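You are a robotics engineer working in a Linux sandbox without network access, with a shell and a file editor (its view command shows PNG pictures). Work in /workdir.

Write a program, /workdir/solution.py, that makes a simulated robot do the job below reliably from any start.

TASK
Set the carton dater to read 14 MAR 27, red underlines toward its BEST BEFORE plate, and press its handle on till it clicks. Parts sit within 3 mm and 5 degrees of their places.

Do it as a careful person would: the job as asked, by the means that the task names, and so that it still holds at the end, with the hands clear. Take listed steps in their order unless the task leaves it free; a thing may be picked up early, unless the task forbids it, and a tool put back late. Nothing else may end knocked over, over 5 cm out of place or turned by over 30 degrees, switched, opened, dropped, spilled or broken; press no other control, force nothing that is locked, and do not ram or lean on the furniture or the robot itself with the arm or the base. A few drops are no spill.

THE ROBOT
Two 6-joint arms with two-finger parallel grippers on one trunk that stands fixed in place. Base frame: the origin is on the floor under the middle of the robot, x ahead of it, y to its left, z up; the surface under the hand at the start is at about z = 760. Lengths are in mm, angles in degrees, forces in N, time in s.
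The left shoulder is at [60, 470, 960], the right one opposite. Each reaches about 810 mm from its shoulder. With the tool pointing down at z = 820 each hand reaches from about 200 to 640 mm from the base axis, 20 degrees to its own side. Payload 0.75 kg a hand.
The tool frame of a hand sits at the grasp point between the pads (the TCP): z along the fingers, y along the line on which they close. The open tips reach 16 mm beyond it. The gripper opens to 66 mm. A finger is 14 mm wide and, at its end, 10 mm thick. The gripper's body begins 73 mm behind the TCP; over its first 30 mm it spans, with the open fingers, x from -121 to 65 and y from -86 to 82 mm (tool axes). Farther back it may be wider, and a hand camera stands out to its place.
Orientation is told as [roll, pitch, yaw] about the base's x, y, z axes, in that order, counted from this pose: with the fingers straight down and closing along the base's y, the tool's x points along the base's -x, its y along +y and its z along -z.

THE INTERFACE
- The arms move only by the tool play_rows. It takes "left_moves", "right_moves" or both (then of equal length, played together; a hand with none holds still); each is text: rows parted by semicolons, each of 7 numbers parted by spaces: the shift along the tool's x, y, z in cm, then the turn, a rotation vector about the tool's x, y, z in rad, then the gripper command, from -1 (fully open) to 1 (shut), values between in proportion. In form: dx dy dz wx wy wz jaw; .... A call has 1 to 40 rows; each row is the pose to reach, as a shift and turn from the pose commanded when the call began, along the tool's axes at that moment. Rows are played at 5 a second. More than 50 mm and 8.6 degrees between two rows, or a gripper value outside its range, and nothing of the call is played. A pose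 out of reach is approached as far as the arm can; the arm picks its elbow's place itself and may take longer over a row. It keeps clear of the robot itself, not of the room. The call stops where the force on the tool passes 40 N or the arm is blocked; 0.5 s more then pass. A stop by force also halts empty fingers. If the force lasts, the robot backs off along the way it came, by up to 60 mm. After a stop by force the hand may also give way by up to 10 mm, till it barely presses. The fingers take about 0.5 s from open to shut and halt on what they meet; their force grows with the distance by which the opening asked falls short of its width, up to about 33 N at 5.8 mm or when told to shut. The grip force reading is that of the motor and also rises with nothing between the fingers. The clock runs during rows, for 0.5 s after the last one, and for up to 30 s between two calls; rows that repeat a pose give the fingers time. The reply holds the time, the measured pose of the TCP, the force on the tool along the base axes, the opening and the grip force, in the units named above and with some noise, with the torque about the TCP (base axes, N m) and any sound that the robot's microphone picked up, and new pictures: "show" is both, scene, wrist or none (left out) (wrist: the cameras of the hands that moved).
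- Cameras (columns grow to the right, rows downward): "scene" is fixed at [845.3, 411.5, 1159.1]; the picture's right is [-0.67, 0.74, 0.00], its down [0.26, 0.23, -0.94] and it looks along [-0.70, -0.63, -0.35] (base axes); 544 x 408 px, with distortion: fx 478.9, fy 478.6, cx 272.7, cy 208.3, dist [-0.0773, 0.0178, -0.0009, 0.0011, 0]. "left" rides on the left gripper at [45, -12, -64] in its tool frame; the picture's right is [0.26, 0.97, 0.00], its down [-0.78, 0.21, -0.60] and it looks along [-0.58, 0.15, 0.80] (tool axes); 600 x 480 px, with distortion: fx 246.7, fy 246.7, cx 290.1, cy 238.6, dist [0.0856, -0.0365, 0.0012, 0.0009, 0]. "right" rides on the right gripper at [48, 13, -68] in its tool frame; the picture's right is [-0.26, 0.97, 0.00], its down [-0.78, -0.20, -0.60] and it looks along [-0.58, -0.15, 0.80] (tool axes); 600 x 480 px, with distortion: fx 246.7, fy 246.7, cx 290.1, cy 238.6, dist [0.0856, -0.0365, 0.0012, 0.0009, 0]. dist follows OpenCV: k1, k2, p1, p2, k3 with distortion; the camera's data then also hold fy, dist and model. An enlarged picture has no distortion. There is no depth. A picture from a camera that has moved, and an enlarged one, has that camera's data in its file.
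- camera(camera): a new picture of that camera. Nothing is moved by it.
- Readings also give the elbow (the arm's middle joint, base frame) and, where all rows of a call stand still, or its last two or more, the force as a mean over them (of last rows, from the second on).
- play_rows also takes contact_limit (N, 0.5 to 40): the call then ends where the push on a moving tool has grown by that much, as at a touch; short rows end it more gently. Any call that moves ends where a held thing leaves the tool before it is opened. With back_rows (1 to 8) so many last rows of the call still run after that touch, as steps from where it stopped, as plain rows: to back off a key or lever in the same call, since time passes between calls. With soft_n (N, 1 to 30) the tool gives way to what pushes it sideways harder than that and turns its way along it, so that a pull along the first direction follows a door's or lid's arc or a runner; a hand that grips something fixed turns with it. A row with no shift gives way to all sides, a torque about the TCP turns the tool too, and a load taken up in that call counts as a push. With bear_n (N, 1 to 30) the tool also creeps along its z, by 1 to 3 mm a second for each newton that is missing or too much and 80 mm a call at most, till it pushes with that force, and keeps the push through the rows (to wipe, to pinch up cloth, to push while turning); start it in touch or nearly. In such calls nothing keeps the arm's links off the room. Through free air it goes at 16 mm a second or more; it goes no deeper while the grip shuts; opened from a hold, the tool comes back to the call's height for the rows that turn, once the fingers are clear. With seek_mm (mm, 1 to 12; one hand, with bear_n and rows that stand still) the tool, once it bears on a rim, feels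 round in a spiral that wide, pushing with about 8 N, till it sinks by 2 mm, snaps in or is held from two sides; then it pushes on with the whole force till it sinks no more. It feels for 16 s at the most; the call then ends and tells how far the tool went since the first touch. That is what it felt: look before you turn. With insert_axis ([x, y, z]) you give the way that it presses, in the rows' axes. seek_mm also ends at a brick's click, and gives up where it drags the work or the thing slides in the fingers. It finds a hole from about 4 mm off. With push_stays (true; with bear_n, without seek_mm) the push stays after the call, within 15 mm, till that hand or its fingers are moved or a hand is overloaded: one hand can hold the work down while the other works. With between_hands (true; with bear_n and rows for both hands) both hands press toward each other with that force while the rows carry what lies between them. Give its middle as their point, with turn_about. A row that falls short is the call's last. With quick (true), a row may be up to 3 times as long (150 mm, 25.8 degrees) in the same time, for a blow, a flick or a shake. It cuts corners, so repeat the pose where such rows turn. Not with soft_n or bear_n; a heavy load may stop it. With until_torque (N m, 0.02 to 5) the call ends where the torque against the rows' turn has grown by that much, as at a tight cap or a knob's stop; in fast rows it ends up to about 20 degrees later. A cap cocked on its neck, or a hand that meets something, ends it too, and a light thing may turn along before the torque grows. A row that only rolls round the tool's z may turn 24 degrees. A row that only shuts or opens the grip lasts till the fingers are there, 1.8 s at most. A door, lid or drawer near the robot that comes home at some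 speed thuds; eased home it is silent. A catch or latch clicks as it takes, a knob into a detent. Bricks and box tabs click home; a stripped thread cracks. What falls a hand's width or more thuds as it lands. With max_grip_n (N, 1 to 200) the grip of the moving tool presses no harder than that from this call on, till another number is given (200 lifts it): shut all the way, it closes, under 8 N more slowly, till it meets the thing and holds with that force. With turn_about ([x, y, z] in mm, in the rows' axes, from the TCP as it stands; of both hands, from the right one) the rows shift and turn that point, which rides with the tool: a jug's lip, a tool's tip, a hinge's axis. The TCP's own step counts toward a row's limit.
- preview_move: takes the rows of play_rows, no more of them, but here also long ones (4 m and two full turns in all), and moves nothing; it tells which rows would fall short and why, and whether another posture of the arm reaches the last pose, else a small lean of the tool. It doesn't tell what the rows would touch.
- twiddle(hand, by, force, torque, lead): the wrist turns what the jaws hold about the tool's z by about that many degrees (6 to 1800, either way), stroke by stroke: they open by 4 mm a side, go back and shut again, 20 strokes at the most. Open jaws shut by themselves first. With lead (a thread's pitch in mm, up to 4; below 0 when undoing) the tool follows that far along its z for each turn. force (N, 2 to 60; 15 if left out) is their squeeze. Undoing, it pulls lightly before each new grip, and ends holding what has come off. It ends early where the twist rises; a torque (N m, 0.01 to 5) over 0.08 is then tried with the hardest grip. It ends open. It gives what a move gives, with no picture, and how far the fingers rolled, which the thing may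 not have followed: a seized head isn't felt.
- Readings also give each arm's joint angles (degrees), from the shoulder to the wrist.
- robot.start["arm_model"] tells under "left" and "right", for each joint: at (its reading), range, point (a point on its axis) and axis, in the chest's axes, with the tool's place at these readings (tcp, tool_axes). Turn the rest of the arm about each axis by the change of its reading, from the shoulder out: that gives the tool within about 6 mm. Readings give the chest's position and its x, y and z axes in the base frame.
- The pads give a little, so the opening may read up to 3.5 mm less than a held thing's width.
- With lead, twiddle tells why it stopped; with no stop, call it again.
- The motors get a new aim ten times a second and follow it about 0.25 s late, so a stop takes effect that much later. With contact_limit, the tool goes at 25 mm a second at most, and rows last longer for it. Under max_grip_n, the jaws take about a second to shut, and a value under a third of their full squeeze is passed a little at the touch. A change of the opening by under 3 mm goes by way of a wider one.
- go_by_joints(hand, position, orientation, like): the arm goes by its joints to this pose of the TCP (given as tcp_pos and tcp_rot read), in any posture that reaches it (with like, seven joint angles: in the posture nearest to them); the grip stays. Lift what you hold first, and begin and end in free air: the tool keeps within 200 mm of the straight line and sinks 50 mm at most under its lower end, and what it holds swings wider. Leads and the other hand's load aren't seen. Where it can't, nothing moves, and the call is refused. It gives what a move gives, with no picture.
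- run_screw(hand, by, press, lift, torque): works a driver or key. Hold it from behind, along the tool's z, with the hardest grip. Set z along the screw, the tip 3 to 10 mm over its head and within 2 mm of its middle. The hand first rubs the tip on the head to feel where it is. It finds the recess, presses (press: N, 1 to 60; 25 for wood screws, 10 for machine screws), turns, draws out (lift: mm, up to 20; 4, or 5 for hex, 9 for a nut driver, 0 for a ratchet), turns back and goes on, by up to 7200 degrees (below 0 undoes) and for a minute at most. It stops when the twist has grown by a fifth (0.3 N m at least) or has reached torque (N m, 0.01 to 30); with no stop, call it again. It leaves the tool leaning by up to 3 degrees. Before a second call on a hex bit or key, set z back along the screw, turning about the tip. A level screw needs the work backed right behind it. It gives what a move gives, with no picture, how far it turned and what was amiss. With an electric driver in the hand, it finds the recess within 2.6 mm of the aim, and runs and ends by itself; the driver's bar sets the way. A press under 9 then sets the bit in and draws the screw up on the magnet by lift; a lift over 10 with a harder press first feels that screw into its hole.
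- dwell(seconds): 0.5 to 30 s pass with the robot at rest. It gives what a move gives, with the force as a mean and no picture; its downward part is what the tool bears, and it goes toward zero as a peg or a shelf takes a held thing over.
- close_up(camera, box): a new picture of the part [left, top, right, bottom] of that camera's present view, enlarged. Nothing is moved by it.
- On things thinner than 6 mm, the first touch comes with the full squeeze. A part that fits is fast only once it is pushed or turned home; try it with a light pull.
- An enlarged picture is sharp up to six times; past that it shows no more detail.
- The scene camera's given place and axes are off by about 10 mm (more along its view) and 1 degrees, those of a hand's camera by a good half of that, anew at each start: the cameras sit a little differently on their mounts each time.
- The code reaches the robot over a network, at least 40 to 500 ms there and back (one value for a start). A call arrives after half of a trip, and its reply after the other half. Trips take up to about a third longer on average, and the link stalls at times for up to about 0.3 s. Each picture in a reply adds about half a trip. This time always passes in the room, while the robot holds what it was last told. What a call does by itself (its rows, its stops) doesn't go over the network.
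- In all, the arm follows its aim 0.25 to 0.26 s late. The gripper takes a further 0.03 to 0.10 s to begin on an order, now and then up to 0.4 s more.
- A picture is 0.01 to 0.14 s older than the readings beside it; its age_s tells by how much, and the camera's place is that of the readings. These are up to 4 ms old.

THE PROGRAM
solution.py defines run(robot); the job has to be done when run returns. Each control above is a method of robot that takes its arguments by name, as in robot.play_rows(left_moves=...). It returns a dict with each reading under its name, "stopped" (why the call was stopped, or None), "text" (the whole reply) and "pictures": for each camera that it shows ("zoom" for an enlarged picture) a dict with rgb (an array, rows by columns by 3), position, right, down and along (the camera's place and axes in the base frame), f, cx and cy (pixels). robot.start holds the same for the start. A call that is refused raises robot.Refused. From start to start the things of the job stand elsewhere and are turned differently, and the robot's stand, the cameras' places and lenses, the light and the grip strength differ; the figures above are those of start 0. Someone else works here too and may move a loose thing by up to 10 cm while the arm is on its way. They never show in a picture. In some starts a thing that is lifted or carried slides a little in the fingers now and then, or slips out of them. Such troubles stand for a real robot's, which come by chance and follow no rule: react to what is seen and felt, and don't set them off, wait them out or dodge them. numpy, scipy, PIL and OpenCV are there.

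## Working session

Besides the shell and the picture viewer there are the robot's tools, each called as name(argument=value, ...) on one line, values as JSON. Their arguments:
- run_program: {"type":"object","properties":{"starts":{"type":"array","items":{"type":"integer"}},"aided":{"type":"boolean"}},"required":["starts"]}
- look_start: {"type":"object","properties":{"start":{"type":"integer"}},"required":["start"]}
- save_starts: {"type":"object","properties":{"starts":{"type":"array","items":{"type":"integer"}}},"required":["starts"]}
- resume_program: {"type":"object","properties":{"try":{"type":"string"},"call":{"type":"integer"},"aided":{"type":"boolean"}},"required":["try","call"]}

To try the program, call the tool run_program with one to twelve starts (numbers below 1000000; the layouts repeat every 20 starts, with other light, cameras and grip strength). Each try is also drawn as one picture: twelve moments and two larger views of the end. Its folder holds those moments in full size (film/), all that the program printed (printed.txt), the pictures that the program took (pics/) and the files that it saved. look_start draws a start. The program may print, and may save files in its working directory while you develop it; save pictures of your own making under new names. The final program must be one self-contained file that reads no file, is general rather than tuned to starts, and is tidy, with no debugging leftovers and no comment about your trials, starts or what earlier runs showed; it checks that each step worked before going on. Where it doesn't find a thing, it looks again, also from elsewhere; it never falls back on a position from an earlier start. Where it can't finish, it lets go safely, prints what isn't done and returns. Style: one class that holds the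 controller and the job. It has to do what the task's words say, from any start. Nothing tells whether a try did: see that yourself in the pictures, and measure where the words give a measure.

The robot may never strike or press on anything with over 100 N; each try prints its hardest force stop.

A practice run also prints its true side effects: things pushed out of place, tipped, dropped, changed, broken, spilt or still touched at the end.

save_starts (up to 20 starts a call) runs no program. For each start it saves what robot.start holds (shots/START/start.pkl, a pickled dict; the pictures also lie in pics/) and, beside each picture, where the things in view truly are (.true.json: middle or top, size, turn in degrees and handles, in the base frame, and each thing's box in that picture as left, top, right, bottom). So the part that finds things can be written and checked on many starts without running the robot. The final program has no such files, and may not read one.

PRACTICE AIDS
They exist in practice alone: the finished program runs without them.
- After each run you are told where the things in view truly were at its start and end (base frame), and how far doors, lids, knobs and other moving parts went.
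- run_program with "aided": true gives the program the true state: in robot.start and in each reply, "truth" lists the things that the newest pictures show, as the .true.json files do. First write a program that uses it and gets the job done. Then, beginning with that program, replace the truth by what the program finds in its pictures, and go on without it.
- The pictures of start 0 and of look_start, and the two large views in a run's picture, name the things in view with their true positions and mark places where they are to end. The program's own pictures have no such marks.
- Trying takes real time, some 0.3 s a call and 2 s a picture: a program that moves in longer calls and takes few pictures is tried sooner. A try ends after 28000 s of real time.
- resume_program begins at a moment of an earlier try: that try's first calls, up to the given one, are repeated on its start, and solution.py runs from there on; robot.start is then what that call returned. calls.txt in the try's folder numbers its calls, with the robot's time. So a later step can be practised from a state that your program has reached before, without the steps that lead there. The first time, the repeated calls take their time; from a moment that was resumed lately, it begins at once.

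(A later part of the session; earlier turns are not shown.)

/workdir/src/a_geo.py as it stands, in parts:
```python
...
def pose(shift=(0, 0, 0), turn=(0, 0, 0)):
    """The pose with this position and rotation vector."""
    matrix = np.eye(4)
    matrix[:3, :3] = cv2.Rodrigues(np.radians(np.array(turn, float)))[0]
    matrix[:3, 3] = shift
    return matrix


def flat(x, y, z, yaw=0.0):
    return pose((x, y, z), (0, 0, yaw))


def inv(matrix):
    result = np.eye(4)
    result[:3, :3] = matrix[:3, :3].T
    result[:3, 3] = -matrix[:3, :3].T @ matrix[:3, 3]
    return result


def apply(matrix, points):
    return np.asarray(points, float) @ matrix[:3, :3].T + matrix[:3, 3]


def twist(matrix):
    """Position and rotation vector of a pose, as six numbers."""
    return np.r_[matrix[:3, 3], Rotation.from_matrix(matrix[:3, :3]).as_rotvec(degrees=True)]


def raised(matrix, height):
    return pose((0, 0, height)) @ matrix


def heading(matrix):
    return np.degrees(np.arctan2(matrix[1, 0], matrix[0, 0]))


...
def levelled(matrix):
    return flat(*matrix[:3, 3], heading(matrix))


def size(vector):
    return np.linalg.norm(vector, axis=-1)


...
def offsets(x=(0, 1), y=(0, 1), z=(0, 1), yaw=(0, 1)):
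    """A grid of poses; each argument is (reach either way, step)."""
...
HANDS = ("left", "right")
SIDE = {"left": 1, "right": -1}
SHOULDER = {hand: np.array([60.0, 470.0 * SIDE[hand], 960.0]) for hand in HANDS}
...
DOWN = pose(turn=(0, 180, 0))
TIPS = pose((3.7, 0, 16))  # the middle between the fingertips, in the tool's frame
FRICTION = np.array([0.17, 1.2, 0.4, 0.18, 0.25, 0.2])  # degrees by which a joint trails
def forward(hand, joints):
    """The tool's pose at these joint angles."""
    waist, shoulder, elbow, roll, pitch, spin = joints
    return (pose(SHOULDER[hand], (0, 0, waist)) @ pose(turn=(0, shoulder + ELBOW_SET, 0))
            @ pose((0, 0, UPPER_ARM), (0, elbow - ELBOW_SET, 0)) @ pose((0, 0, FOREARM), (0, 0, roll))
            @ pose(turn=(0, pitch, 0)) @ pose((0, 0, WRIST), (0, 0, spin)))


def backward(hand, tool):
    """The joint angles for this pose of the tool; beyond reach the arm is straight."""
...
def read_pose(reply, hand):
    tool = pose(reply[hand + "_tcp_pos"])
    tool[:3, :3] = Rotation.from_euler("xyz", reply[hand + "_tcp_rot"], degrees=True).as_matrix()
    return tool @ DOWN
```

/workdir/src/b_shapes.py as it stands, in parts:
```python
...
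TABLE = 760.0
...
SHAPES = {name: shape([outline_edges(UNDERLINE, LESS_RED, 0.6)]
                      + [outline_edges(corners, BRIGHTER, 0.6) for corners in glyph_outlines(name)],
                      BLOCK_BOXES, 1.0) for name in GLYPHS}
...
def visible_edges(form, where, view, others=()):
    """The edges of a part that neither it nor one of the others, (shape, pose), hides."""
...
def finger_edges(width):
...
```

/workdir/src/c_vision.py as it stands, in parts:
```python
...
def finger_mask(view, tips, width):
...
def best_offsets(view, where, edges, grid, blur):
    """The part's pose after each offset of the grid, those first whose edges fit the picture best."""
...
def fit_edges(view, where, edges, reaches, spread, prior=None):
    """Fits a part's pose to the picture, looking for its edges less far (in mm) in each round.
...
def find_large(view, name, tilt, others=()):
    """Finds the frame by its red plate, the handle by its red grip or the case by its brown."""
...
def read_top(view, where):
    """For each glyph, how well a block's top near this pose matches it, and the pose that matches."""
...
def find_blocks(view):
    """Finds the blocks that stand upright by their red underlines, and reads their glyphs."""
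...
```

View /workdir/dev/a.png

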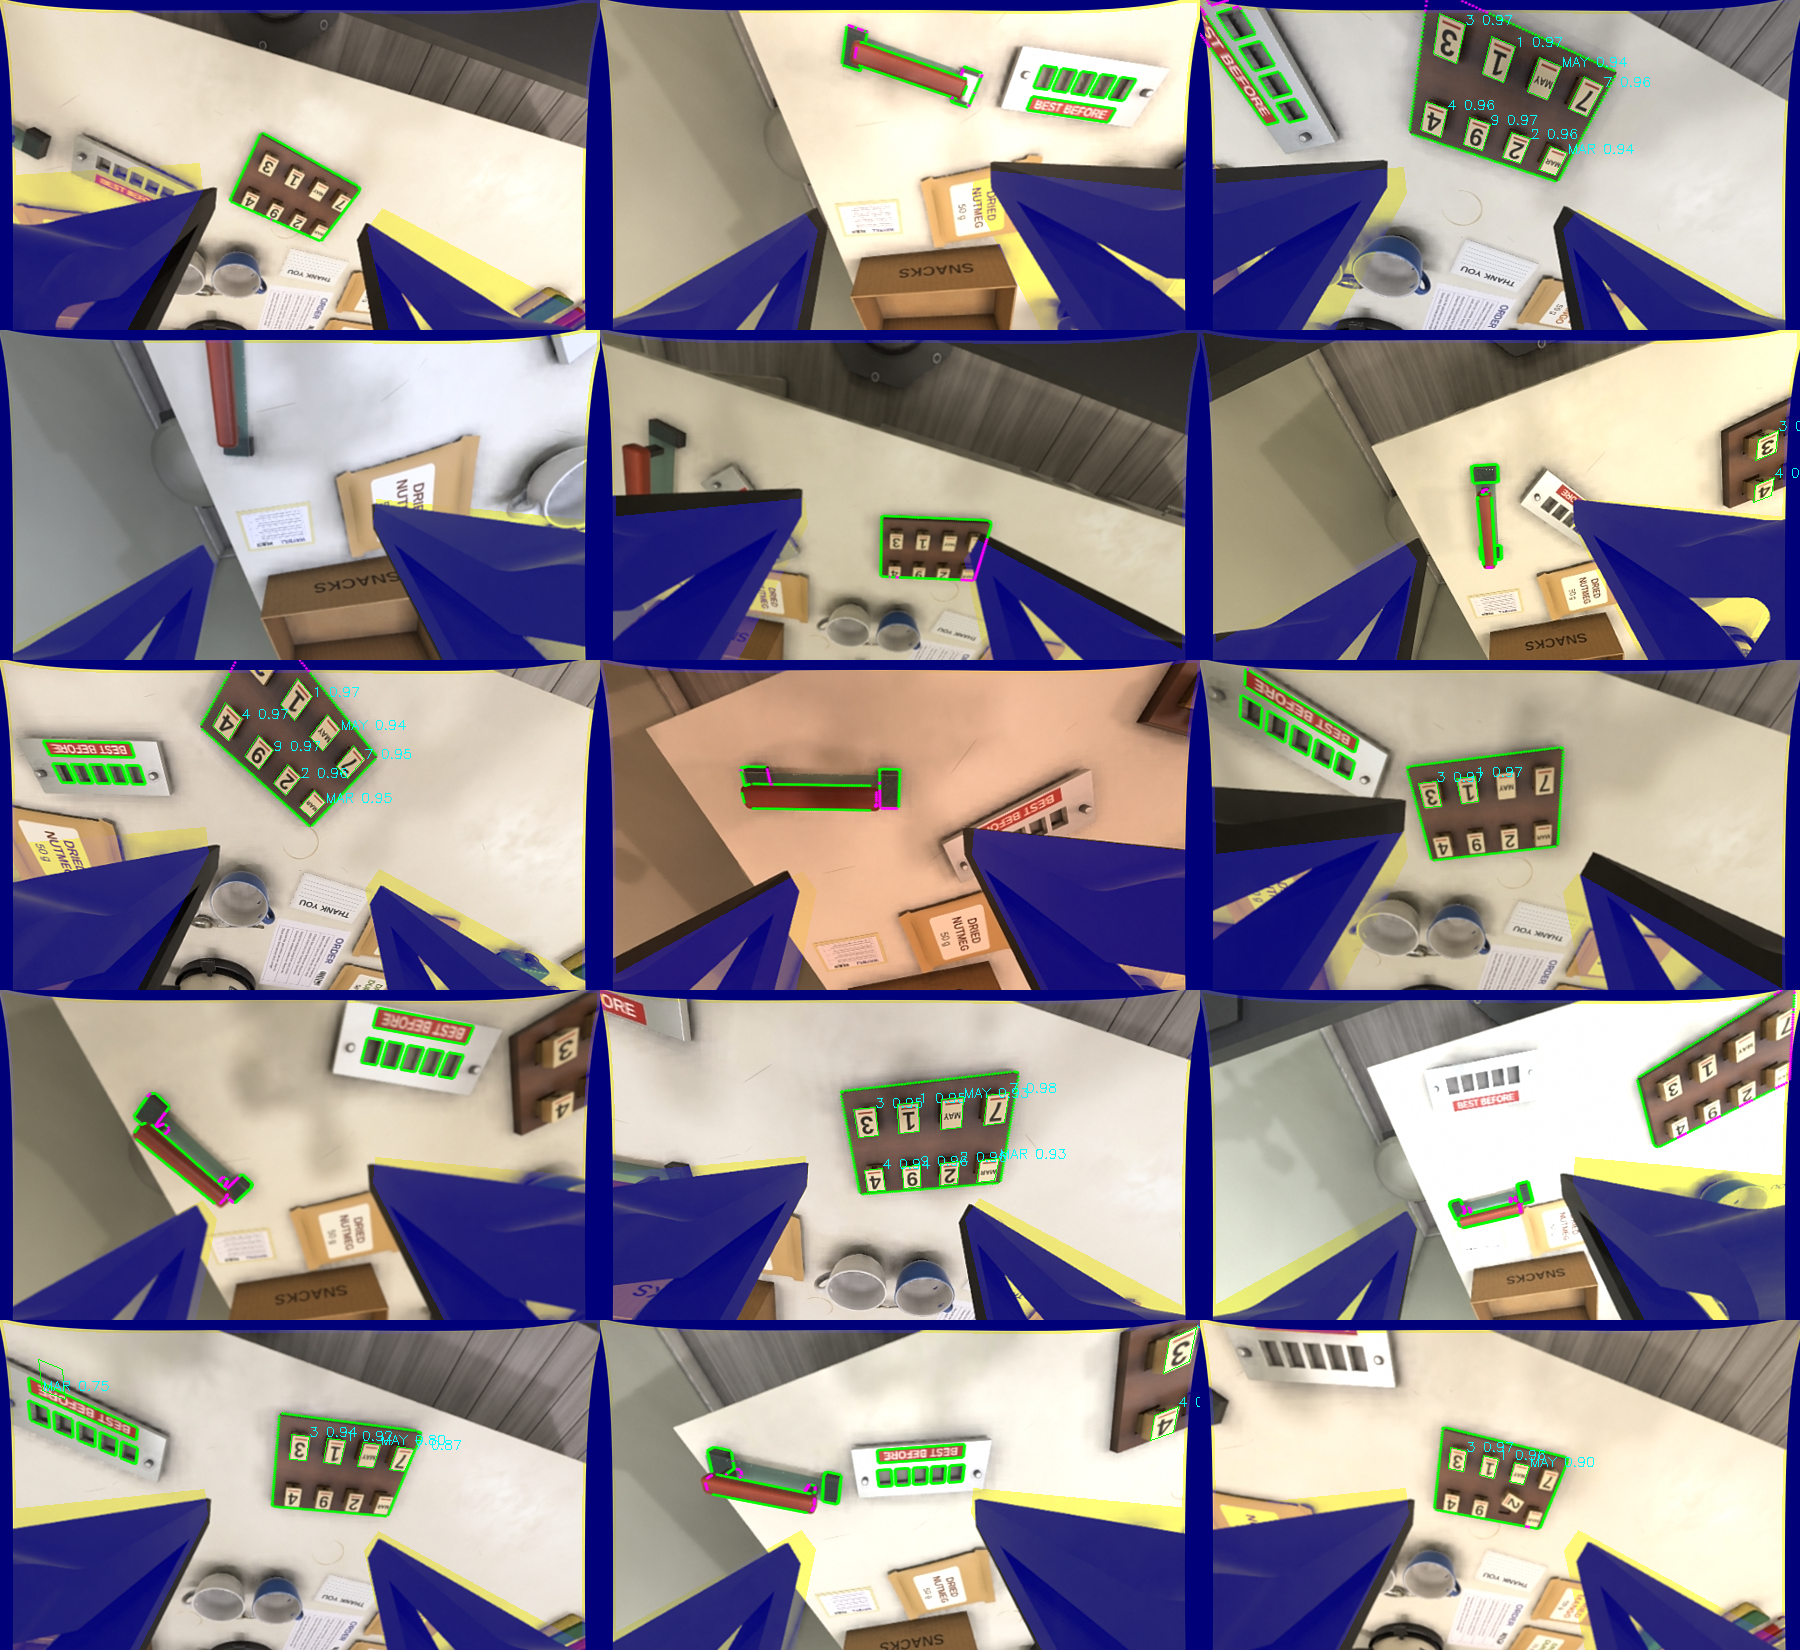

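```bash
cd /workdir/src; df -h /workdir | tail -1; cat > d_ctrl.py <<'E'
# --------------------------------------------------------------------------------------- job

OPENING = 38.0
CLEAR_HEIGHT = TABLE + 85  # whatever travels stays above this
STILL = (8, 8, 4, 0.3, 0.3, 8)  # spread of the pose of a part that stands level
IN_HAND = (3, 0.7, 3, 0.7, 5, 0.7)  # the pads leave a held part free to slide and to pivot only


def grasp(depth, yaw, tilt):
    """The fingertips in a part's frame; a positive tilt lowers the camera's side of the hand."""
    return flat(0, 0, -depth, yaw) @ DOWN @ pose(turn=(0, -tilt, 0))


def hand_points(width):
    """Points on the fingers and on the gripper's body, in the frame of the tips."""
    fingers = [(x, side * (width / 2 + out * (1.5 + 0.4 * up)), -up)
               for up in (0, 4, 9, 16, 26, 38, 52) for side in (-1, 1) for out in (0, 1)
               for x in (-5 - 0.32 * up, 0, 5 + 0.22 * up)]
    body = [(x, y, z) for x in np.linspace(-125, 64, 8) for y in np.linspace(-86, 82, 7) for z in (-89, -119)]
    return np.array(fingers + body)


def gap(points, name, where):
    """How near the points come to a part."""
    points = apply(inv(where), points)
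    return min(size(np.maximum(np.maximum(part.low - points, points - part.high), 0)).min()
               for part in SHAPES[name].boxes)


def corners(name):
    return np.array([corner for part in SHAPES[name].boxes
                     for corner in itertools.product(*zip(part.low, part.high))])


class Dater:
    """Controls both arms and does the job. A step that goes wrong raises RuntimeError."""

    def __init__(self, robot):
        self.robot = robot
        self.reply = robot.start
        self.things = {}  # where each part was last seen
        self.sightings = []
        self.taken_spots = []
        self.arms = [self.new_arm(hand) for hand in HANDS]

    def new_arm(self, hand):
        picture = self.reply["pictures"][hand]
        given = inv(read_pose(self.reply, hand)) @ self.camera_pose(picture)
        camera = pose((47.5, -12.6 * SIDE[hand], -68))
        camera[:3, :3] = given[:3, :3]
        return SimpleNamespace(
            hand=hand, command=None, width=66.0, trail=np.array([FRICTION, FRICTION]), offsets=np.zeros(6),
            given=given, camera=inv(TIPS) @ camera, mount=np.zeros(3), balance=np.ones(3),
            lens=(picture["f"], np.array([picture["cx"], picture["cy"]])), holds=None, hold=None)

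    # ------------------------------------------------------------------------------ moving

    def joints(self, arm):
        return backward(arm.hand, read_pose(self.reply, arm.hand))

    def tips_at(self, arm, joints):
        return forward(arm.hand, joints + arm.offsets) @ TIPS

    def tips(self, arm):
        return self.tips_at(arm, self.joints(arm))

    def solve(self, arm, tips):
        return backward(arm.hand, tips @ inv(TIPS)) - arm.offsets

    def strain(self, arm, tips):
        """How awkward a pose is for an arm: 0 if it is easy, 100 or more if it is out of reach."""
        _, shoulder, elbow, roll, pitch, spin = self.solve(arm, tips)
        beyond = elbow < 31 or elbow > 160 or shoulder > 66 or abs(roll) > 85 or not 12 < pitch < 120
        return (100 * (beyond or abs(spin) > 168) + (max(0, 62 - elbow) / 10) ** 2
                + (max(0, abs(spin) - 145) / 20) ** 2 + (max(0, 35 - pitch) / 15) ** 2)

    def aim(self, arm, joints, ways=np.zeros(6)):
        """The command that brings the soft joints here when they come by these ways (-1, 0 or 1)."""
        spread = size((forward(arm.hand, joints)[:3, 3] - SHOULDER[arm.hand])[:2])
        sag = np.array([0, -spread / 310, -0.35, 0, 0, 0])
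        falling, rising = arm.trail
        return joints + sag + np.where(ways > 0, rising, np.where(ways < 0, -falling, (rising - falling) / 2))

    def anchor(self, arm, joints):
        """Goes by joints, which makes the commanded pose known again."""
        arm.command = self.aim(arm, joints)
        tool = forward(arm.hand, arm.command)
        angles = Rotation.from_matrix((tool @ DOWN)[:3, :3]).as_euler("xyz", degrees=True)
        self.reply = self.robot.go_by_joints(hand=arm.hand, position=tool[:3, 3].tolist(), orientation=angles.tolist(),
                                             like=list(self.reply[arm.hand + "_joint angles"]))

    def play(self, arm, commands, **options):
        """Plays joint commands as rows, with further rows where a step would be too long."""
        rows, last = [], arm.command
        for command in commands:
            step = twist(inv(forward(arm.hand, last)) @ forward(arm.hand, command))
            count = 1 + int(max(size(step[:3]) / 46, size(step[3:]) / 8.2))
            rows += [last + (command - last) * (index + 1) / count for index in range(count)]
            last = command
        jaw = 1 - arm.width / 33
        while rows:
            count = 1
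            while count < min(40, len(rows)) and abs(rows[count] - arm.command).sum() < 170:
                count += 1
            origin = inv(forward(arm.hand, arm.command))
            steps = [twist(origin @ forward(arm.hand, row)) for row in rows[:count]]
            text = "; ".join(" ".join(f"{value:.5f}" for value in (*step[:3] / 10, *np.radians(step[3:]), jaw))
                             for step in steps)
            self.reply = self.robot.play_rows(**{arm.hand + "_moves": text}, show="none", **options)
            arm.command, rows = rows[count - 1], rows[count:]
            if self.reply["stopped"]:
                reason = self.reply["stopped"]
                self.anchor(arm, self.solve(arm, raised(self.tips(arm), 15)))
                raise RuntimeError(f"the {arm.hand} arm was stopped: {reason}")

    def follow(self, arm, path, free=True):
        """Leads the joints along a path against their friction, and learns it where the way is free."""
        steps = np.diff([self.joints(arm)] + path, axis=0)
        steps[-1] = steps[-3:].sum(0)
        ways = np.sign(steps) * (abs(steps) > 0.01)
        commands = [self.aim(arm, joints, way) for joints, way in zip(path, ways)]
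        self.play(arm, commands + commands[-1:] * 2 + [self.aim(arm, path[-1])])
        short = (path[-1] - self.joints(arm)) * ways[-1]
        if free:
            arm.trail += 0.6 * np.clip(short, -FRICTION, FRICTION) * [ways[-1] < 0, ways[-1] > 0]
            arm.trail = np.clip(arm.trail, -0.2 * FRICTION, 3 * FRICTION)

    def line(self, arm, start, goal, step):
        """Joint angles along a straight line of the fingertips, setting off and arriving gently."""
        first, last = self.solve(arm, start), self.solve(arm, goal)
        count = 1 + int(1.5 * max(size(goal[:3, 3] - start[:3, 3]) / step, size(twist(inv(start) @ goal)[3:]) / 7.5,
                                  abs(last - first).max() / 7.5))
        path = []
        for share in np.linspace(0, 1, count + 1)[1:]:
            share = share**2 * (3 - 2 * share)
            between = self.tips_at(arm, first + share * (last - first))
            between[:3, 3] = start[:3, 3] + share * (goal[:3, 3] - start[:3, 3])
            path.append(self.solve(arm, between))
        return path

    def move(self, arm, goal, step=12.0, free=True):
        self.follow(arm, self.line(arm, self.tips(arm), goal, step), free)

    def lowest(self, arm, tips):
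        """The height of the lowest point of a hand and of what it holds."""
        points = hand_points(arm.width)
        if arm.holds:
            points = np.r_[points, apply(arm.hold, corners(arm.holds))]
        return apply(tips, points)[:, 2].min()

    def travel(self, arm, goal):
        """Goes up, across and down to the goal, once the other arm has made room."""
        other = self.arms[arm is self.arms[0]]
        if self.tips(other)[1, 3] * SIDE[other.hand] < 330:
            self.park(other)
        self.cross(arm, goal)

    def cross(self, arm, goal):
        start = self.tips(arm)
        stops = [start, goal]
        if size(goal[:2, 3] - start[:2, 3]) > 12 or size(twist(inv(start) @ goal)[3:]) > 10:
            stops[1:1] = [raised(end, max(0, CLEAR_HEIGHT - self.lowest(arm, end))) for end in stops]
        path = [joints for begin, end in zip(stops, stops[1:]) if size(twist(inv(begin) @ end)) > 1e-3
                for joints in self.line(arm, begin, end, 20.0 if size(end[:2, 3] - begin[:2, 3]) < 12 else 40.0)]
        if path:
            self.follow(arm, path)
        if size(self.tips(arm)[:3, 3] - goal[:3, 3]) > 20:
            self.anchor(arm, self.solve(arm, raised(self.tips(arm), 15)))
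            raise RuntimeError(f"the {arm.hand} arm did not get where it should")

    def resting(self, arm):
        return flat(340, 380 * SIDE[arm.hand], 960) @ DOWN

    def park(self, arm):
        self.cross(arm, self.resting(arm))

    def settle(self, arm, goal, point=(0, 0, 0), tolerance=0.4, slack=1.2):
        """Brings a point that rides with the tips onto its goal; the wrist alone does the last bit."""
        def miss(joints):
            tips = self.tips_at(arm, joints)
            return np.r_[apply(goal, point) - apply(tips, point), twist(goal @ inv(tips))[5]]

        for _ in range(7):
            joints = self.joints(arm)
            error = miss(joints)
            if abs(error[2]) > slack or size(error[:2]) > 3.5:
                self.move(arm, goal)
            elif size(error[:2]) > tolerance or abs(error[3]) > 2 * tolerance:
                slopes = np.array([error - miss(joints + nudge) for nudge in np.eye(6)[3:]]).T
                turn = np.linalg.lstsq(slopes[[0, 1, 3]], error[[0, 1, 3]], rcond=None)[0]
                self.follow(arm, [joints + np.r_[0, 0, 0, turn * (abs(turn) > (0.04, 0.04, 0.2))]])
            else:
                return

    def set_jaws(self, arm, width):
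        if width != arm.width:
            arm.width = width
            self.play(arm, [arm.command] * 3)

    # ----------------------------------------------------------------------------- looking

    def camera_pose(self, picture):
        matrix = pose(picture["position"])
        matrix[:3, :3] = Rotation.from_matrix(np.c_[picture["right"], picture["down"], picture["along"]]).as_matrix()
        return matrix

    def eye(self, arm, tips):
        return tips @ pose(turn=arm.mount) @ arm.camera

    def photograph(self, arm, points=None):
        """Takes the whole picture, or an enlarged one of these points."""
        low, extent = np.zeros(2), np.array([600.0, 480.0])
        if points is not None:
            focal, centre = arm.lens
            seen = apply(inv(self.eye(arm, self.tips(arm))), points)
            spots = np.clip(seen[:, :2] / np.maximum(seen[:, 2:], 1) * focal * 1.03 + centre, 0, extent)
            part = extent * np.clip((np.ptp(spots, axis=0) / extent).max(), 0.18, 1)
            low, extent = np.clip((spots.min(0) + spots.max(0) - part) / 2, 0, extent - part), part
        reply = self.robot.close_up(camera=arm.hand, box=[int(value) for value in (*low, *(low + extent))])
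        return reply["pictures"]["zoom"]

    def view_of(self, arm, picture):
        joints = backward(arm.hand, self.camera_pose(picture) @ inv(arm.given))
        tips = self.tips_at(arm, joints)
        view = SimpleNamespace(image=(picture["rgb"] * arm.balance).astype(np.float32), focal=picture["f"],
                               centre=np.array([picture["cx"], picture["cy"]]), pose=self.eye(arm, tips),
                               tips=tips, joints=joints)
        view.mask = finger_mask(view, tips, self.reply[arm.hand + "_grip_width"])
        return view

    def look(self, arm, point=None, radius=0.0):
        around = None if point is None else point + radius * np.array([(1, 0, 0), (0, 1, 0), (-1, 0, 0), (0, -1, 0),
                                                                        (.7, .7, 0), (.7, -.7, 0), (-.7, .7, 0),
                                                                        (-.7, -.7, 0)])
        return self.view_of(arm, self.photograph(arm, around))

    def vantage(self, arm, point, distance, turn=0.0):
        """A pose from which the camera has a free view of a point, leaning as little as it may."""
        x, y = point[:2] - SHOULDER[arm.hand][:2]
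        stand_off = flat(0, 0, 0, turn) @ DOWN @ pose(np.array([0.26, 0, -1]) * distance - arm.camera[:3, 3])
        choices = [flat(*point, np.degrees(np.arctan2(y, x))) @ pose(turn=(0, -tilt, 0)) @ stand_off
                   for tilt in range(0, 50, 7)]
        choices = [raised(tips, max(0, CLEAR_HEIGHT - self.lowest(arm, tips))) for tips in choices]
        costs = [self.strain(arm, tips) + 0.3 * index for index, tips in enumerate(choices)]
        return choices[np.argmin(costs)] if min(costs) < 50 else None

    def nearer_arm(self, point):
        return min(self.arms, key=lambda arm: size(point[:2] - SHOULDER[arm.hand][:2]))

    def others(self, name, arm, view):
        """The parts that may hide a part in this view."""
        found = [(SHAPES[other], where) for other, where in self.things.items() if other not in (name, "case")]
        if arm.holds not in (None, name):
            found.append((SHAPES[arm.holds], view.tips @ arm.hold))
        return found

    def track(self, arm, view, name, guess, spread, reaches):
        """Measures a part that is within a few mm of the guess."""
        fit = SimpleNamespace(pose=guess)
        for part in (reaches[:-2], reaches[-2:]):
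            edges = visible_edges(SHAPES[name], fit.pose, view, self.others(name, arm, view))
            fit = fit_edges(view, fit.pose, edges, part, spread, guess)
        return fit

    # -------------------------------------------------------------------------- calibrating

    def calibrate(self):
        for arm in self.arms:
            self.anchor(arm, self.solve(arm, raised(self.resting(arm), 40)))
        for arm in self.arms:
            pictures = []
            for x, y, z, yaw in ((330, 330, 1020, 0), (440, 240, 1000, -20), (330, 120, 1010, -20)):
                self.travel(arm, flat(x, y * SIDE[arm.hand], z, yaw * SIDE[arm.hand]) @ DOWN)
                pictures.append(self.photograph(arm))
            self.calibrate_camera(arm, pictures)
            for picture in pictures:
                self.sight(arm, self.view_of(arm, picture), ("frame", "case", "handle"))
        for name in ("frame", "case"):
            if name not in self.things:
                self.search(name)
        for arm in self.arms[::-1]:
            near, far = sorted(("frame", "case"), key=lambda name: size(self.things[name][:3, 3] - SHOULDER[arm.hand]))
            for name, distance, turn in ((far, 270, 0), (near, 280, 0), (near, 200, 125), (near, 250, 65),
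                                         (near, 200, 0), (near, 250, -65), (near, 200, -125)):
                tips = self.vantage(arm, self.things[name][:3, 3], distance, turn)
                if tips is not None:
                    self.travel(arm, tips)
                    self.sight(arm, self.look(arm, self.things[name][:3, 3], 115), (name,))

    def calibrate_camera(self, arm, pictures):
        """Takes the colour balance from the table and the camera's place from the fingers."""
        colours = np.vstack([picture["rgb"][:200:4, ::4].reshape(-1, 3) for picture in pictures]).astype(float)
        white = np.median(colours[colours.sum(1) >= np.median(colours.sum(1))], axis=0)
        arm.balance = white.mean() / white
        view = self.view_of(arm, pictures[0])
        brightest = np.max([picture["rgb"] for picture in pictures], axis=0)
        view.image, view.mask, view.pose = 16 * np.sqrt(brightest.astype(np.float32)), 0 * view.mask, arm.camera
        edges = finger_edges(self.reply[arm.hand + "_grip_width"])
        fits = [fit_edges(view, start, edges, (2.5, 1.5, 0.8, 0.6), (9, 9, 9, 0.3, 0.3, 0.3))
                for start in best_offsets(view, np.eye(4), edges, offsets((21, 1.5), (21, 1.5), (24, 2)), 0.9)[:8]]
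        arm.camera = pose(-max(fits, key=lambda fit: fit.count).pose[:3, 3]) @ arm.camera

    def sight(self, arm, view, names):
        """Looks for large parts, and refits the arms' calibration to all that has been seen."""
        for name in names:
            fit = find_large(view, name, 6.0)
            if fit is not None:
                self.things[name] = levelled(fit.pose)
                if name != "handle":
                    self.sightings.append((arm, view.joints, name, inv(view.pose) @ fit.pose))
        if self.sightings:
            self.adjust()

    def adjust(self):
        """Fits the joints' offsets and the cameras' turns so that all sightings agree and lie level."""
        names = sorted({sighting[2] for sighting in self.sightings})

        def misses(values):
            for arm, own in zip(self.arms, values[:18].reshape(2, 9)):
                arm.offsets, arm.mount = own[:6], own[6:]
            for name, (x, y, yaw) in zip(names, values[18:].reshape(-1, 3)):
                self.things[name] = flat(x, y, TABLE + SHAPES[name].height, yaw)
            errors = []
            for arm, joints, name, seen in self.sightings:
                error = twist(inv(self.things[name]) @ self.eye(arm, self.tips_at(arm, joints)) @ seen)
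                if name == "case" and abs(error[5]) > 90:
                    error = twist(pose(error[:3], error[3:]) @ flat(0, 0, 0, 180))
                errors.append(error / (1, 1, 1.5, 1.2 if name == "frame" else 0.5, 0.5, 0.3) * 220 / size(seen[:3, 3]))
            return np.r_[np.ravel(errors), values[:18] / np.tile((2, 2, 2, 5, 5, 5, 0.8, 0.8, 0.8), 2)]

        values = np.concatenate([np.r_[arm.offsets, arm.mount] for arm in self.arms]
                                + [np.r_[self.things[name][:2, 3], heading(self.things[name])] for name in names])
        for loss in ("soft_l1", "cauchy"):
            values = least_squares(misses, values, loss=loss, f_scale=2.0, x_scale="jac", max_nfev=20).x
        misses(values)

    def search(self, name):
        raise RuntimeError(f"the {name} was not found")


E
cat > z_debug.py <<'E'


import pickle, time
np.set_printoptions(precision=2, suppress=True, linewidth=200)
DBG = SimpleNamespace(views=[], fits=[], pics=0, moves=[], truth=None)


def _wrap():
    C = Dater
    follow, view_of, photograph = C.follow, C.view_of, C.photograph

    def f(self, arm, path, free=True):
        q0 = self.joints(arm); tr = arm.trail.copy()
        follow(self, arm, path, free)
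        q = self.joints(arm)
        e = self.tips_at(arm, q)[:3, 3] - self.tips_at(arm, path[-1])[:3, 3]
        DBG.moves.append((self.reply['clock'], arm.hand, q0, np.array(path), q, tr, free, self.reply[arm.hand + '_wrist_force']))
        if VERBOSE:
            print('   mv %.1f' % self.reply['clock'], arm.hand[0], len(path), 'd', self.tips_at(arm, path[-1])[:3, 3] - self.tips_at(arm, q0)[:3, 3], 'err', e, 'dq', q - path[-1], '' if free else ('F', self.reply[arm.hand + '_wrist_force']))
    C.follow = f

    def ph(self, arm, points=None):
        p = photograph(self, arm, points); DBG.pics += 1; p['n'] = DBG.pics
        return p
    C.photograph = ph

    def vo(self, arm, p):
        v = view_of(self, arm, p); v.n = p['n']
        DBG.views.append(dict(n=p['n'], hand=arm.hand, focal=v.focal, centre=v.centre, pose=v.pose, tips=v.tips, joints=v.joints, balance=arm.balance, width=self.reply[arm.hand + '_grip_width'], things=dict(self.things), holds=arm.holds, hold=arm.hold, clock=self.reply['clock'], camera=arm.camera, mount=arm.mount))
        return v
    C.view_of = vo
    track = C.track

    def tk(self, arm, view, name, guess, *a, **k):
        fit = track(self, arm, view, name, guess, *a, **k)
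        DBG.fits.append((view.n, name, fit))
        print('  pic', view.n, 'track', name, 'score %.2f n %d' % (fit.score, fit.count), 'moved', twist(inv(guess) @ fit.pose), 'at', fit.pose[:3, 3], '%.1f' % heading(fit.pose))
        return fit
    C.track = tk
    for n in [n for n in ('calibrate', 'search', 'take', 'put_down', 'insert', 'seated', 'press', 'recover', 'inspect', 'choose_grasp', 'choose_spot') if hasattr(C, n)]:
        def mk(n, g):
            def w(self, *a, **k):
                print('%.1f' % self.reply['clock'], '>>', n, [x.hand if hasattr(x, 'hand') else x if isinstance(x, str) else twist(x) if getattr(x, 'shape', 0) == (4, 4) else '.' for x in a])
                r = g(self, *a, **k)
                if n == 'calibrate':
                    for arm in self.arms: print(arm.hand, 'offsets', arm.offsets, 'mount', arm.mount, 'cam', arm.camera[:3, 3], 'bal', arm.balance)
                    for arm, j, name, seen in self.sightings: print('  ', arm.hand, name, twist(inv(self.things[name]) @ self.eye(arm, self.tips_at(arm, j)) @ seen))
                    print({k: (v[:3, 3], round(heading(v), 1)) for k, v in self.things.items()})
                if isinstance(r, (bool, np.bool_)): print('   ->', r)
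                return r
            setattr(C, n, w)
        mk(n, getattr(C, n))


VERBOSE = True
_wrap()
_run = run


def run(robot):
    try:
        _run(robot)
    finally:
        pickle.dump(vars(DBG), open('dbg.pkl', 'wb'))
E
cat > e_test.py <<'E'
def run(robot):
    d = Dater(robot)
    d.calibrate()
    r = robot.close_up(camera='left', box=[0, 0, 600, 480]); print({k: v for k, v in r.items() if k != 'pictures'}); print({k: v for k, v in r['pictures']['zoom'].items() if k != 'rgb'})
    L, R = d.arms
    case = d.things['case']
    d.travel(L, d.vantage(L, case[:3, 3], 230, 0))
    v = d.look(L, case[:3, 3], 110)
    for b in find_blocks(v):
        d.things[b.name] = b.pose; print(b.name, b.score, b.pose[:3, 3])
    for name in ('4', 'MAR'):
        d.set_jaws(L, OPENING)
        g = min([grasp(10, y, 0) for y in (0, 180)], key=lambda g: d.strain(L, d.things[name] @ g))
        for h in (45, 16):
            d.travel(L, raised(d.things[name] @ g, h))
            v = d.look(L, d.things[name][:3, 3], 30)
            f = d.track(L, v, name, read_top(v, d.things[name])[0].pose, STILL, (2, 1.2, .7, .4, .4)); d.things[name] = levelled(f.pose)
        home = d.things[name]
        d.settle(L, raised(home @ g, 14), tolerance=.6, slack=2)
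        d.move(L, home @ g); d.settle(L, home @ g, tolerance=.6)
        t0 = d.tips(L)
        d.set_jaws(L, 0.); print('width', d.reply['left_grip_width'], d.reply['left_grip_force'], twist(inv(t0) @ d.tips(L)))
        L.holds, L.hold = name, inv(d.tips(L)) @ d.things.pop(name)
        d.move(L, raised(d.tips(L), 40), free=False)
        for T in (None, flat(*home[:2, 3], 900, heading(home)) @ g, flat(280, 300, 800, heading(home)) @ g):
            if T is not None: d.travel(L, T)
            v = d.look(L, apply(d.tips(L) @ L.hold, (0, 0, -14)), 22)
            f = d.track(L, v, name, v.tips @ L.hold, IN_HAND, (2, 1.2, .7, .4, .4)); L.hold = inv(v.tips) @ f.pose; print('hold', twist(inv(L.hold) @ inv(g)))
        # put on the table
        spot = flat(280, 300 - 60 * (name == '4'), 791, heading(home))
        d.travel(L, raised(spot, 8) @ inv(L.hold)); d.move(L, raised(spot, -4) @ inv(L.hold), step=4, free=False)
        print('top at', (d.tips(L) @ L.hold)[:3, 3])
        d.set_jaws(L, OPENING); d.things[name] = levelled(d.tips(L) @ L.hold); L.holds = None
        d.move(L, raised(d.tips(L), 25))
        v = d.look(L, apply(d.things[name], (0, 0, -12)), 24)
        f = d.track(L, v, name, d.things[name], STILL, (2, 1.2, .7, .4, .4)); d.things[name] = levelled(f.pose)
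    for turn in (-120, -30, 60, 150):
        p = apply(d.things[name], (0, 0, -15)); T = flat(*p, turn) @ DOWN @ pose(turn=(0, -15, 0)) @ pose((12, 0, -40))
        if d.strain(L, T) < 50:
            d.set_jaws(L, 66.); d.travel(L, T); v = d.look(L, p, 24)
            d.track(L, v, name, d.things[name], STILL, (2, 1.2, .7, .4, .4))
    hd = d.things['handle']
    for turn, dist in ((0, 220), (90, 180), (-90, 180), (140, 200)):
        T = d.vantage(R, apply(hd, (0, 0, -35)), dist, turn)
        d.travel(R, T); v = d.look(R, apply(hd, (0, 0, -35)), 105); f = find_large(v, 'handle', .3)
        if f: hd = d.things['handle'] = levelled(f.pose); DBG.fits.append((v.n, 'handle', f)); print('handle', f.score, hd[:3, 3], heading(hd))
    g = min([grasp(14, y, 0) for y in (0, 180)], key=lambda g: d.strain(R, hd @ g))
    d.set_jaws(R, OPENING); d.travel(R, raised(hd @ g, 30)); d.look(R); d.move(R, hd @ g); d.settle(R, hd @ g); d.set_jaws(R, 0.)
    print('width', d.reply['right_grip_width']); R.holds, R.hold = 'handle', inv(d.tips(R)) @ d.things.pop('handle')
    d.move(R, raised(d.tips(R), 40), free=False)
    goal = min([d.things['frame'] @ flat(0, 6, 67.5, y) for y in (0, 180)], key=lambda T: d.strain(R, T @ g))
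    for h in (60, 14):
        d.travel(R, raised(goal, h) @ inv(R.hold)); d.look(R); v = d.view_of(R, d.photograph(R, apply(d.tips(R), [(70, 50, 50), (70, -50, 50), (-10, 50, 50), (-10, -50, 50), (0, 0, -14)])))
        d.track(R, v, 'frame', d.things['frame'], STILL, (3, 2, 1, .6, .5)); d.track(R, v, 'handle', v.tips @ R.hold, IN_HAND, (3, 2, 1, .6, .5))
    for h in (8, 4, 0, -5, -10, -20, -30):
        d.move(R, raised(goal, h) @ inv(R.hold), step=4, free=False); print('h', h, (d.tips(R) @ R.hold)[:3, 3] - goal[:3, 3], [l for l in d.reply['text'].split('\n') if not l.startswith(('left', 'right_', 'chest'))])
    d.look(R)
    d.set_jaws(R, OPENING); R.holds = None; d.move(R, raised(d.tips(R), 80)); d.look(R)
E
cat a_geo.py b_shapes.py c_vision.py d_ctrl.py e_test.py z_debug.py > ../solution.py
```

```text
/dev/vda        252G  1.8G   80G   3% /
```

run_program(starts=[1])

```text
start 1: the program crashed; ended at 352 s after 132 calls; force stops 1, the hardest at 40 N; side effects: stamp handle is still touched; picture: runs/009_start1/film.png
truly, at the start (base frame, mm): dater frame middle [372.0, -107.0, 774.0], turned 32.0 degrees; digit seven block middle [299.0, 180.0, 781.0], turned -89.0 degrees; digit one block middle [301.0, 96.0, 781.0], turned -89.0 degrees; march block middle [361.0, 182.0, 781.0], turned -89.0 degrees; digit two block middle [362.0, 140.0, 781.0], turned -89.0 degrees; digit four block middle [363.0, 56.0, 781.0], turned -89.0 degrees; dater handle middle [387.0, -416.0, 794.0], turned -16.0 degrees; digit nine block middle [363.0, 98.0, 781.0], turned -89.0 degrees; digit three block middle [301.0, 54.0, 781.0], turned -89.0 degrees; may block middle [300.0, 138.0, 781.0], turned -89.0 degrees; type case middle [331.0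, 118.0, 767.0], turned -89.0 degrees; waybill sticker middle [575.0, -420.0, 761.0], turned -94.0 degrees; label backing card middle [575.0, -420.0, 760.0], turned -94.0 degrees; teacup middle [570.0, 50.0, 791.0], turned 60.0 degrees; sealed nutmeg pouch middle [575.0, -235.0, 767.0]; thank-you card middle [560.0, 190.0, 761.0], turned -95.0 degrees
truly, at the end (base frame, mm): dater frame middle [373.0, -107.0, 774.0], turned 32.0 degrees; digit seven block middle [299.0, 180.0, 781.0], turned -89.0 degrees; digit one block middle [301.0, 96.0, 781.0], turned -89.0 degrees; march block middle [276.0, 302.0, 775.0], turned -89.0 degrees; digit two block middle [362.0, 140.0, 781.0], turned -89.0 degrees; digit four block middle [277.0, 242.0, 775.0], turned -89.0 degrees; dater handle middle [371.0, -103.0, 823.0], turned 31.0 degrees; digit three block middle [301.0, 54.0, 781.0], turned -89.0 degrees; digit nine block middle [363.0, 98.0, 781.0], turned -89.0 degrees; teacup middle [580.0, -70.0, 791.0], turned -70.0 degrees; type case middle [331.0, 118.0, 767.0], turned -89.0 degrees; teacup middle [570.0, 50.0, 791.0], turned 60.0 degrees; sealed nutmeg pouch middle [575.0, -235.0, 767.0]; may block middle [300.0, 138.0, 781.0], turned -89.0 degrees; teaspoon middle [660.0, 20.0, 767.0], turned -85.0 degrees; open mango pouch middle [610.0, 365.0, 768.0]
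1.63 19.28] ['clock: 334.3', "right joints allow a turn about the tool's z of: [150.0, -190.0]"]
   mv 337.0 r 6 d [ -0.39  -1.8  -15.28] err [ 0.83  2.31 14.84] dq [ 0.08 -1.69 -0.12  0.04  0.5   0.23] ('F', [-3.7, -5.0, 17.0])
h 4 [ 0.64  2.07 18.83] ['clock: 337.0', "right joints allow a turn about the tool's z of: [150.0, -190.0]"]
   mv 340.1 r 8 d [ -0.83  -2.31 -18.84] err [ 1.91  2.16 18.1 ] dq [ 0.02 -2.06 -0.16 -0.06  0.62  0.1 ] ('F', [-6.8, -8.2, 15.9])
h 0 [ 1.65  1.88 18.1 ] ['clock: 340.1', "right joints allow a turn about the tool's z of: [150.0, -190.0]"]
   mv 343.4 r 9 d [ -1.91  -2.16 -23.1 ] err [ 2.49  2.37 22.26] dq [-0.   -2.61 -0.06 -0.11  0.66  0.19] ('F', [-6.3, -6.6, 22.3])
h -5 [ 2.17  2.03 17.25] ['clock: 343.4', "right joints allow a turn about the tool's z of: [150.0, -190.0]"]
   mv 347.1 r 11 d [ -2.49  -2.37 -27.26] err [ 3.21  3.2  26.4 ] dq [ 0.03 -3.13 -0.01 -0.18  0.63  0.13] ('F', [-6.4, -8.0, 24.8])
h -10 [ 2.79  2.77 16.39] ['clock: 347.1', "right joints allow a turn about the tool's z of: [150.0, -190.0]"]
Traceback (most recent call last):
  File "solution.py", line 925, in run
    _run(robot)
    ~~~~^^^^^^^
  File "solution.py", line 861, in run
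    d.move(R, raised(goal, h) @ inv(R.hold), step=4, free=False); print('h', h, (d.tips(R) @ R.hold)[:3, 3] - goal[:3, 3], [l for l in d.reply['text'].split('\n') if not l.startswith(('left', 'right_', 'chest'))])
    ~~~~~~^^^^^^^^^^^^^^^^^^^^^^^^^^^^^^^^^^^^^^^^^^^^^^^^^^^^^^
  File "solution.py", line 607, in move
    self.follow(arm, self.line(arm, self.tips(arm), goal, step), free)
    ~~~~~~~~~~~^^^^^^^^^^^^^^^^^^^^^^^^^^^^^^^^^^^^^^^^^^^^^^^^^^^^^^^
  File "solution.py", line 877, in f
    follow(self, arm, path, free)
    ~~~~~~^^^^^^^^^^^^^^^^^^^^^^^
  File "solution.py", line 587, in follow
    self.play(arm, commands + commands[-1:] * 2 + [self.aim(arm, path[-1])])
    ~~~~~~~~~^^^^^^^^^^^^^^^^^^^^^^^^^^^^^^^^^^^^^^^^^^^^^^^^^^^^^^^^^^^^^^^
  File "solution.py", line 579, in play
    raise RuntimeError(f"the {arm.hand} arm was stopped: {reason}")
RuntimeError: the right arm was stopped: stopped in row 13 (right hand): the force on the tool passed its limit at 40 N (the readings are from after the stop); the commanded pose is now the measured one
```

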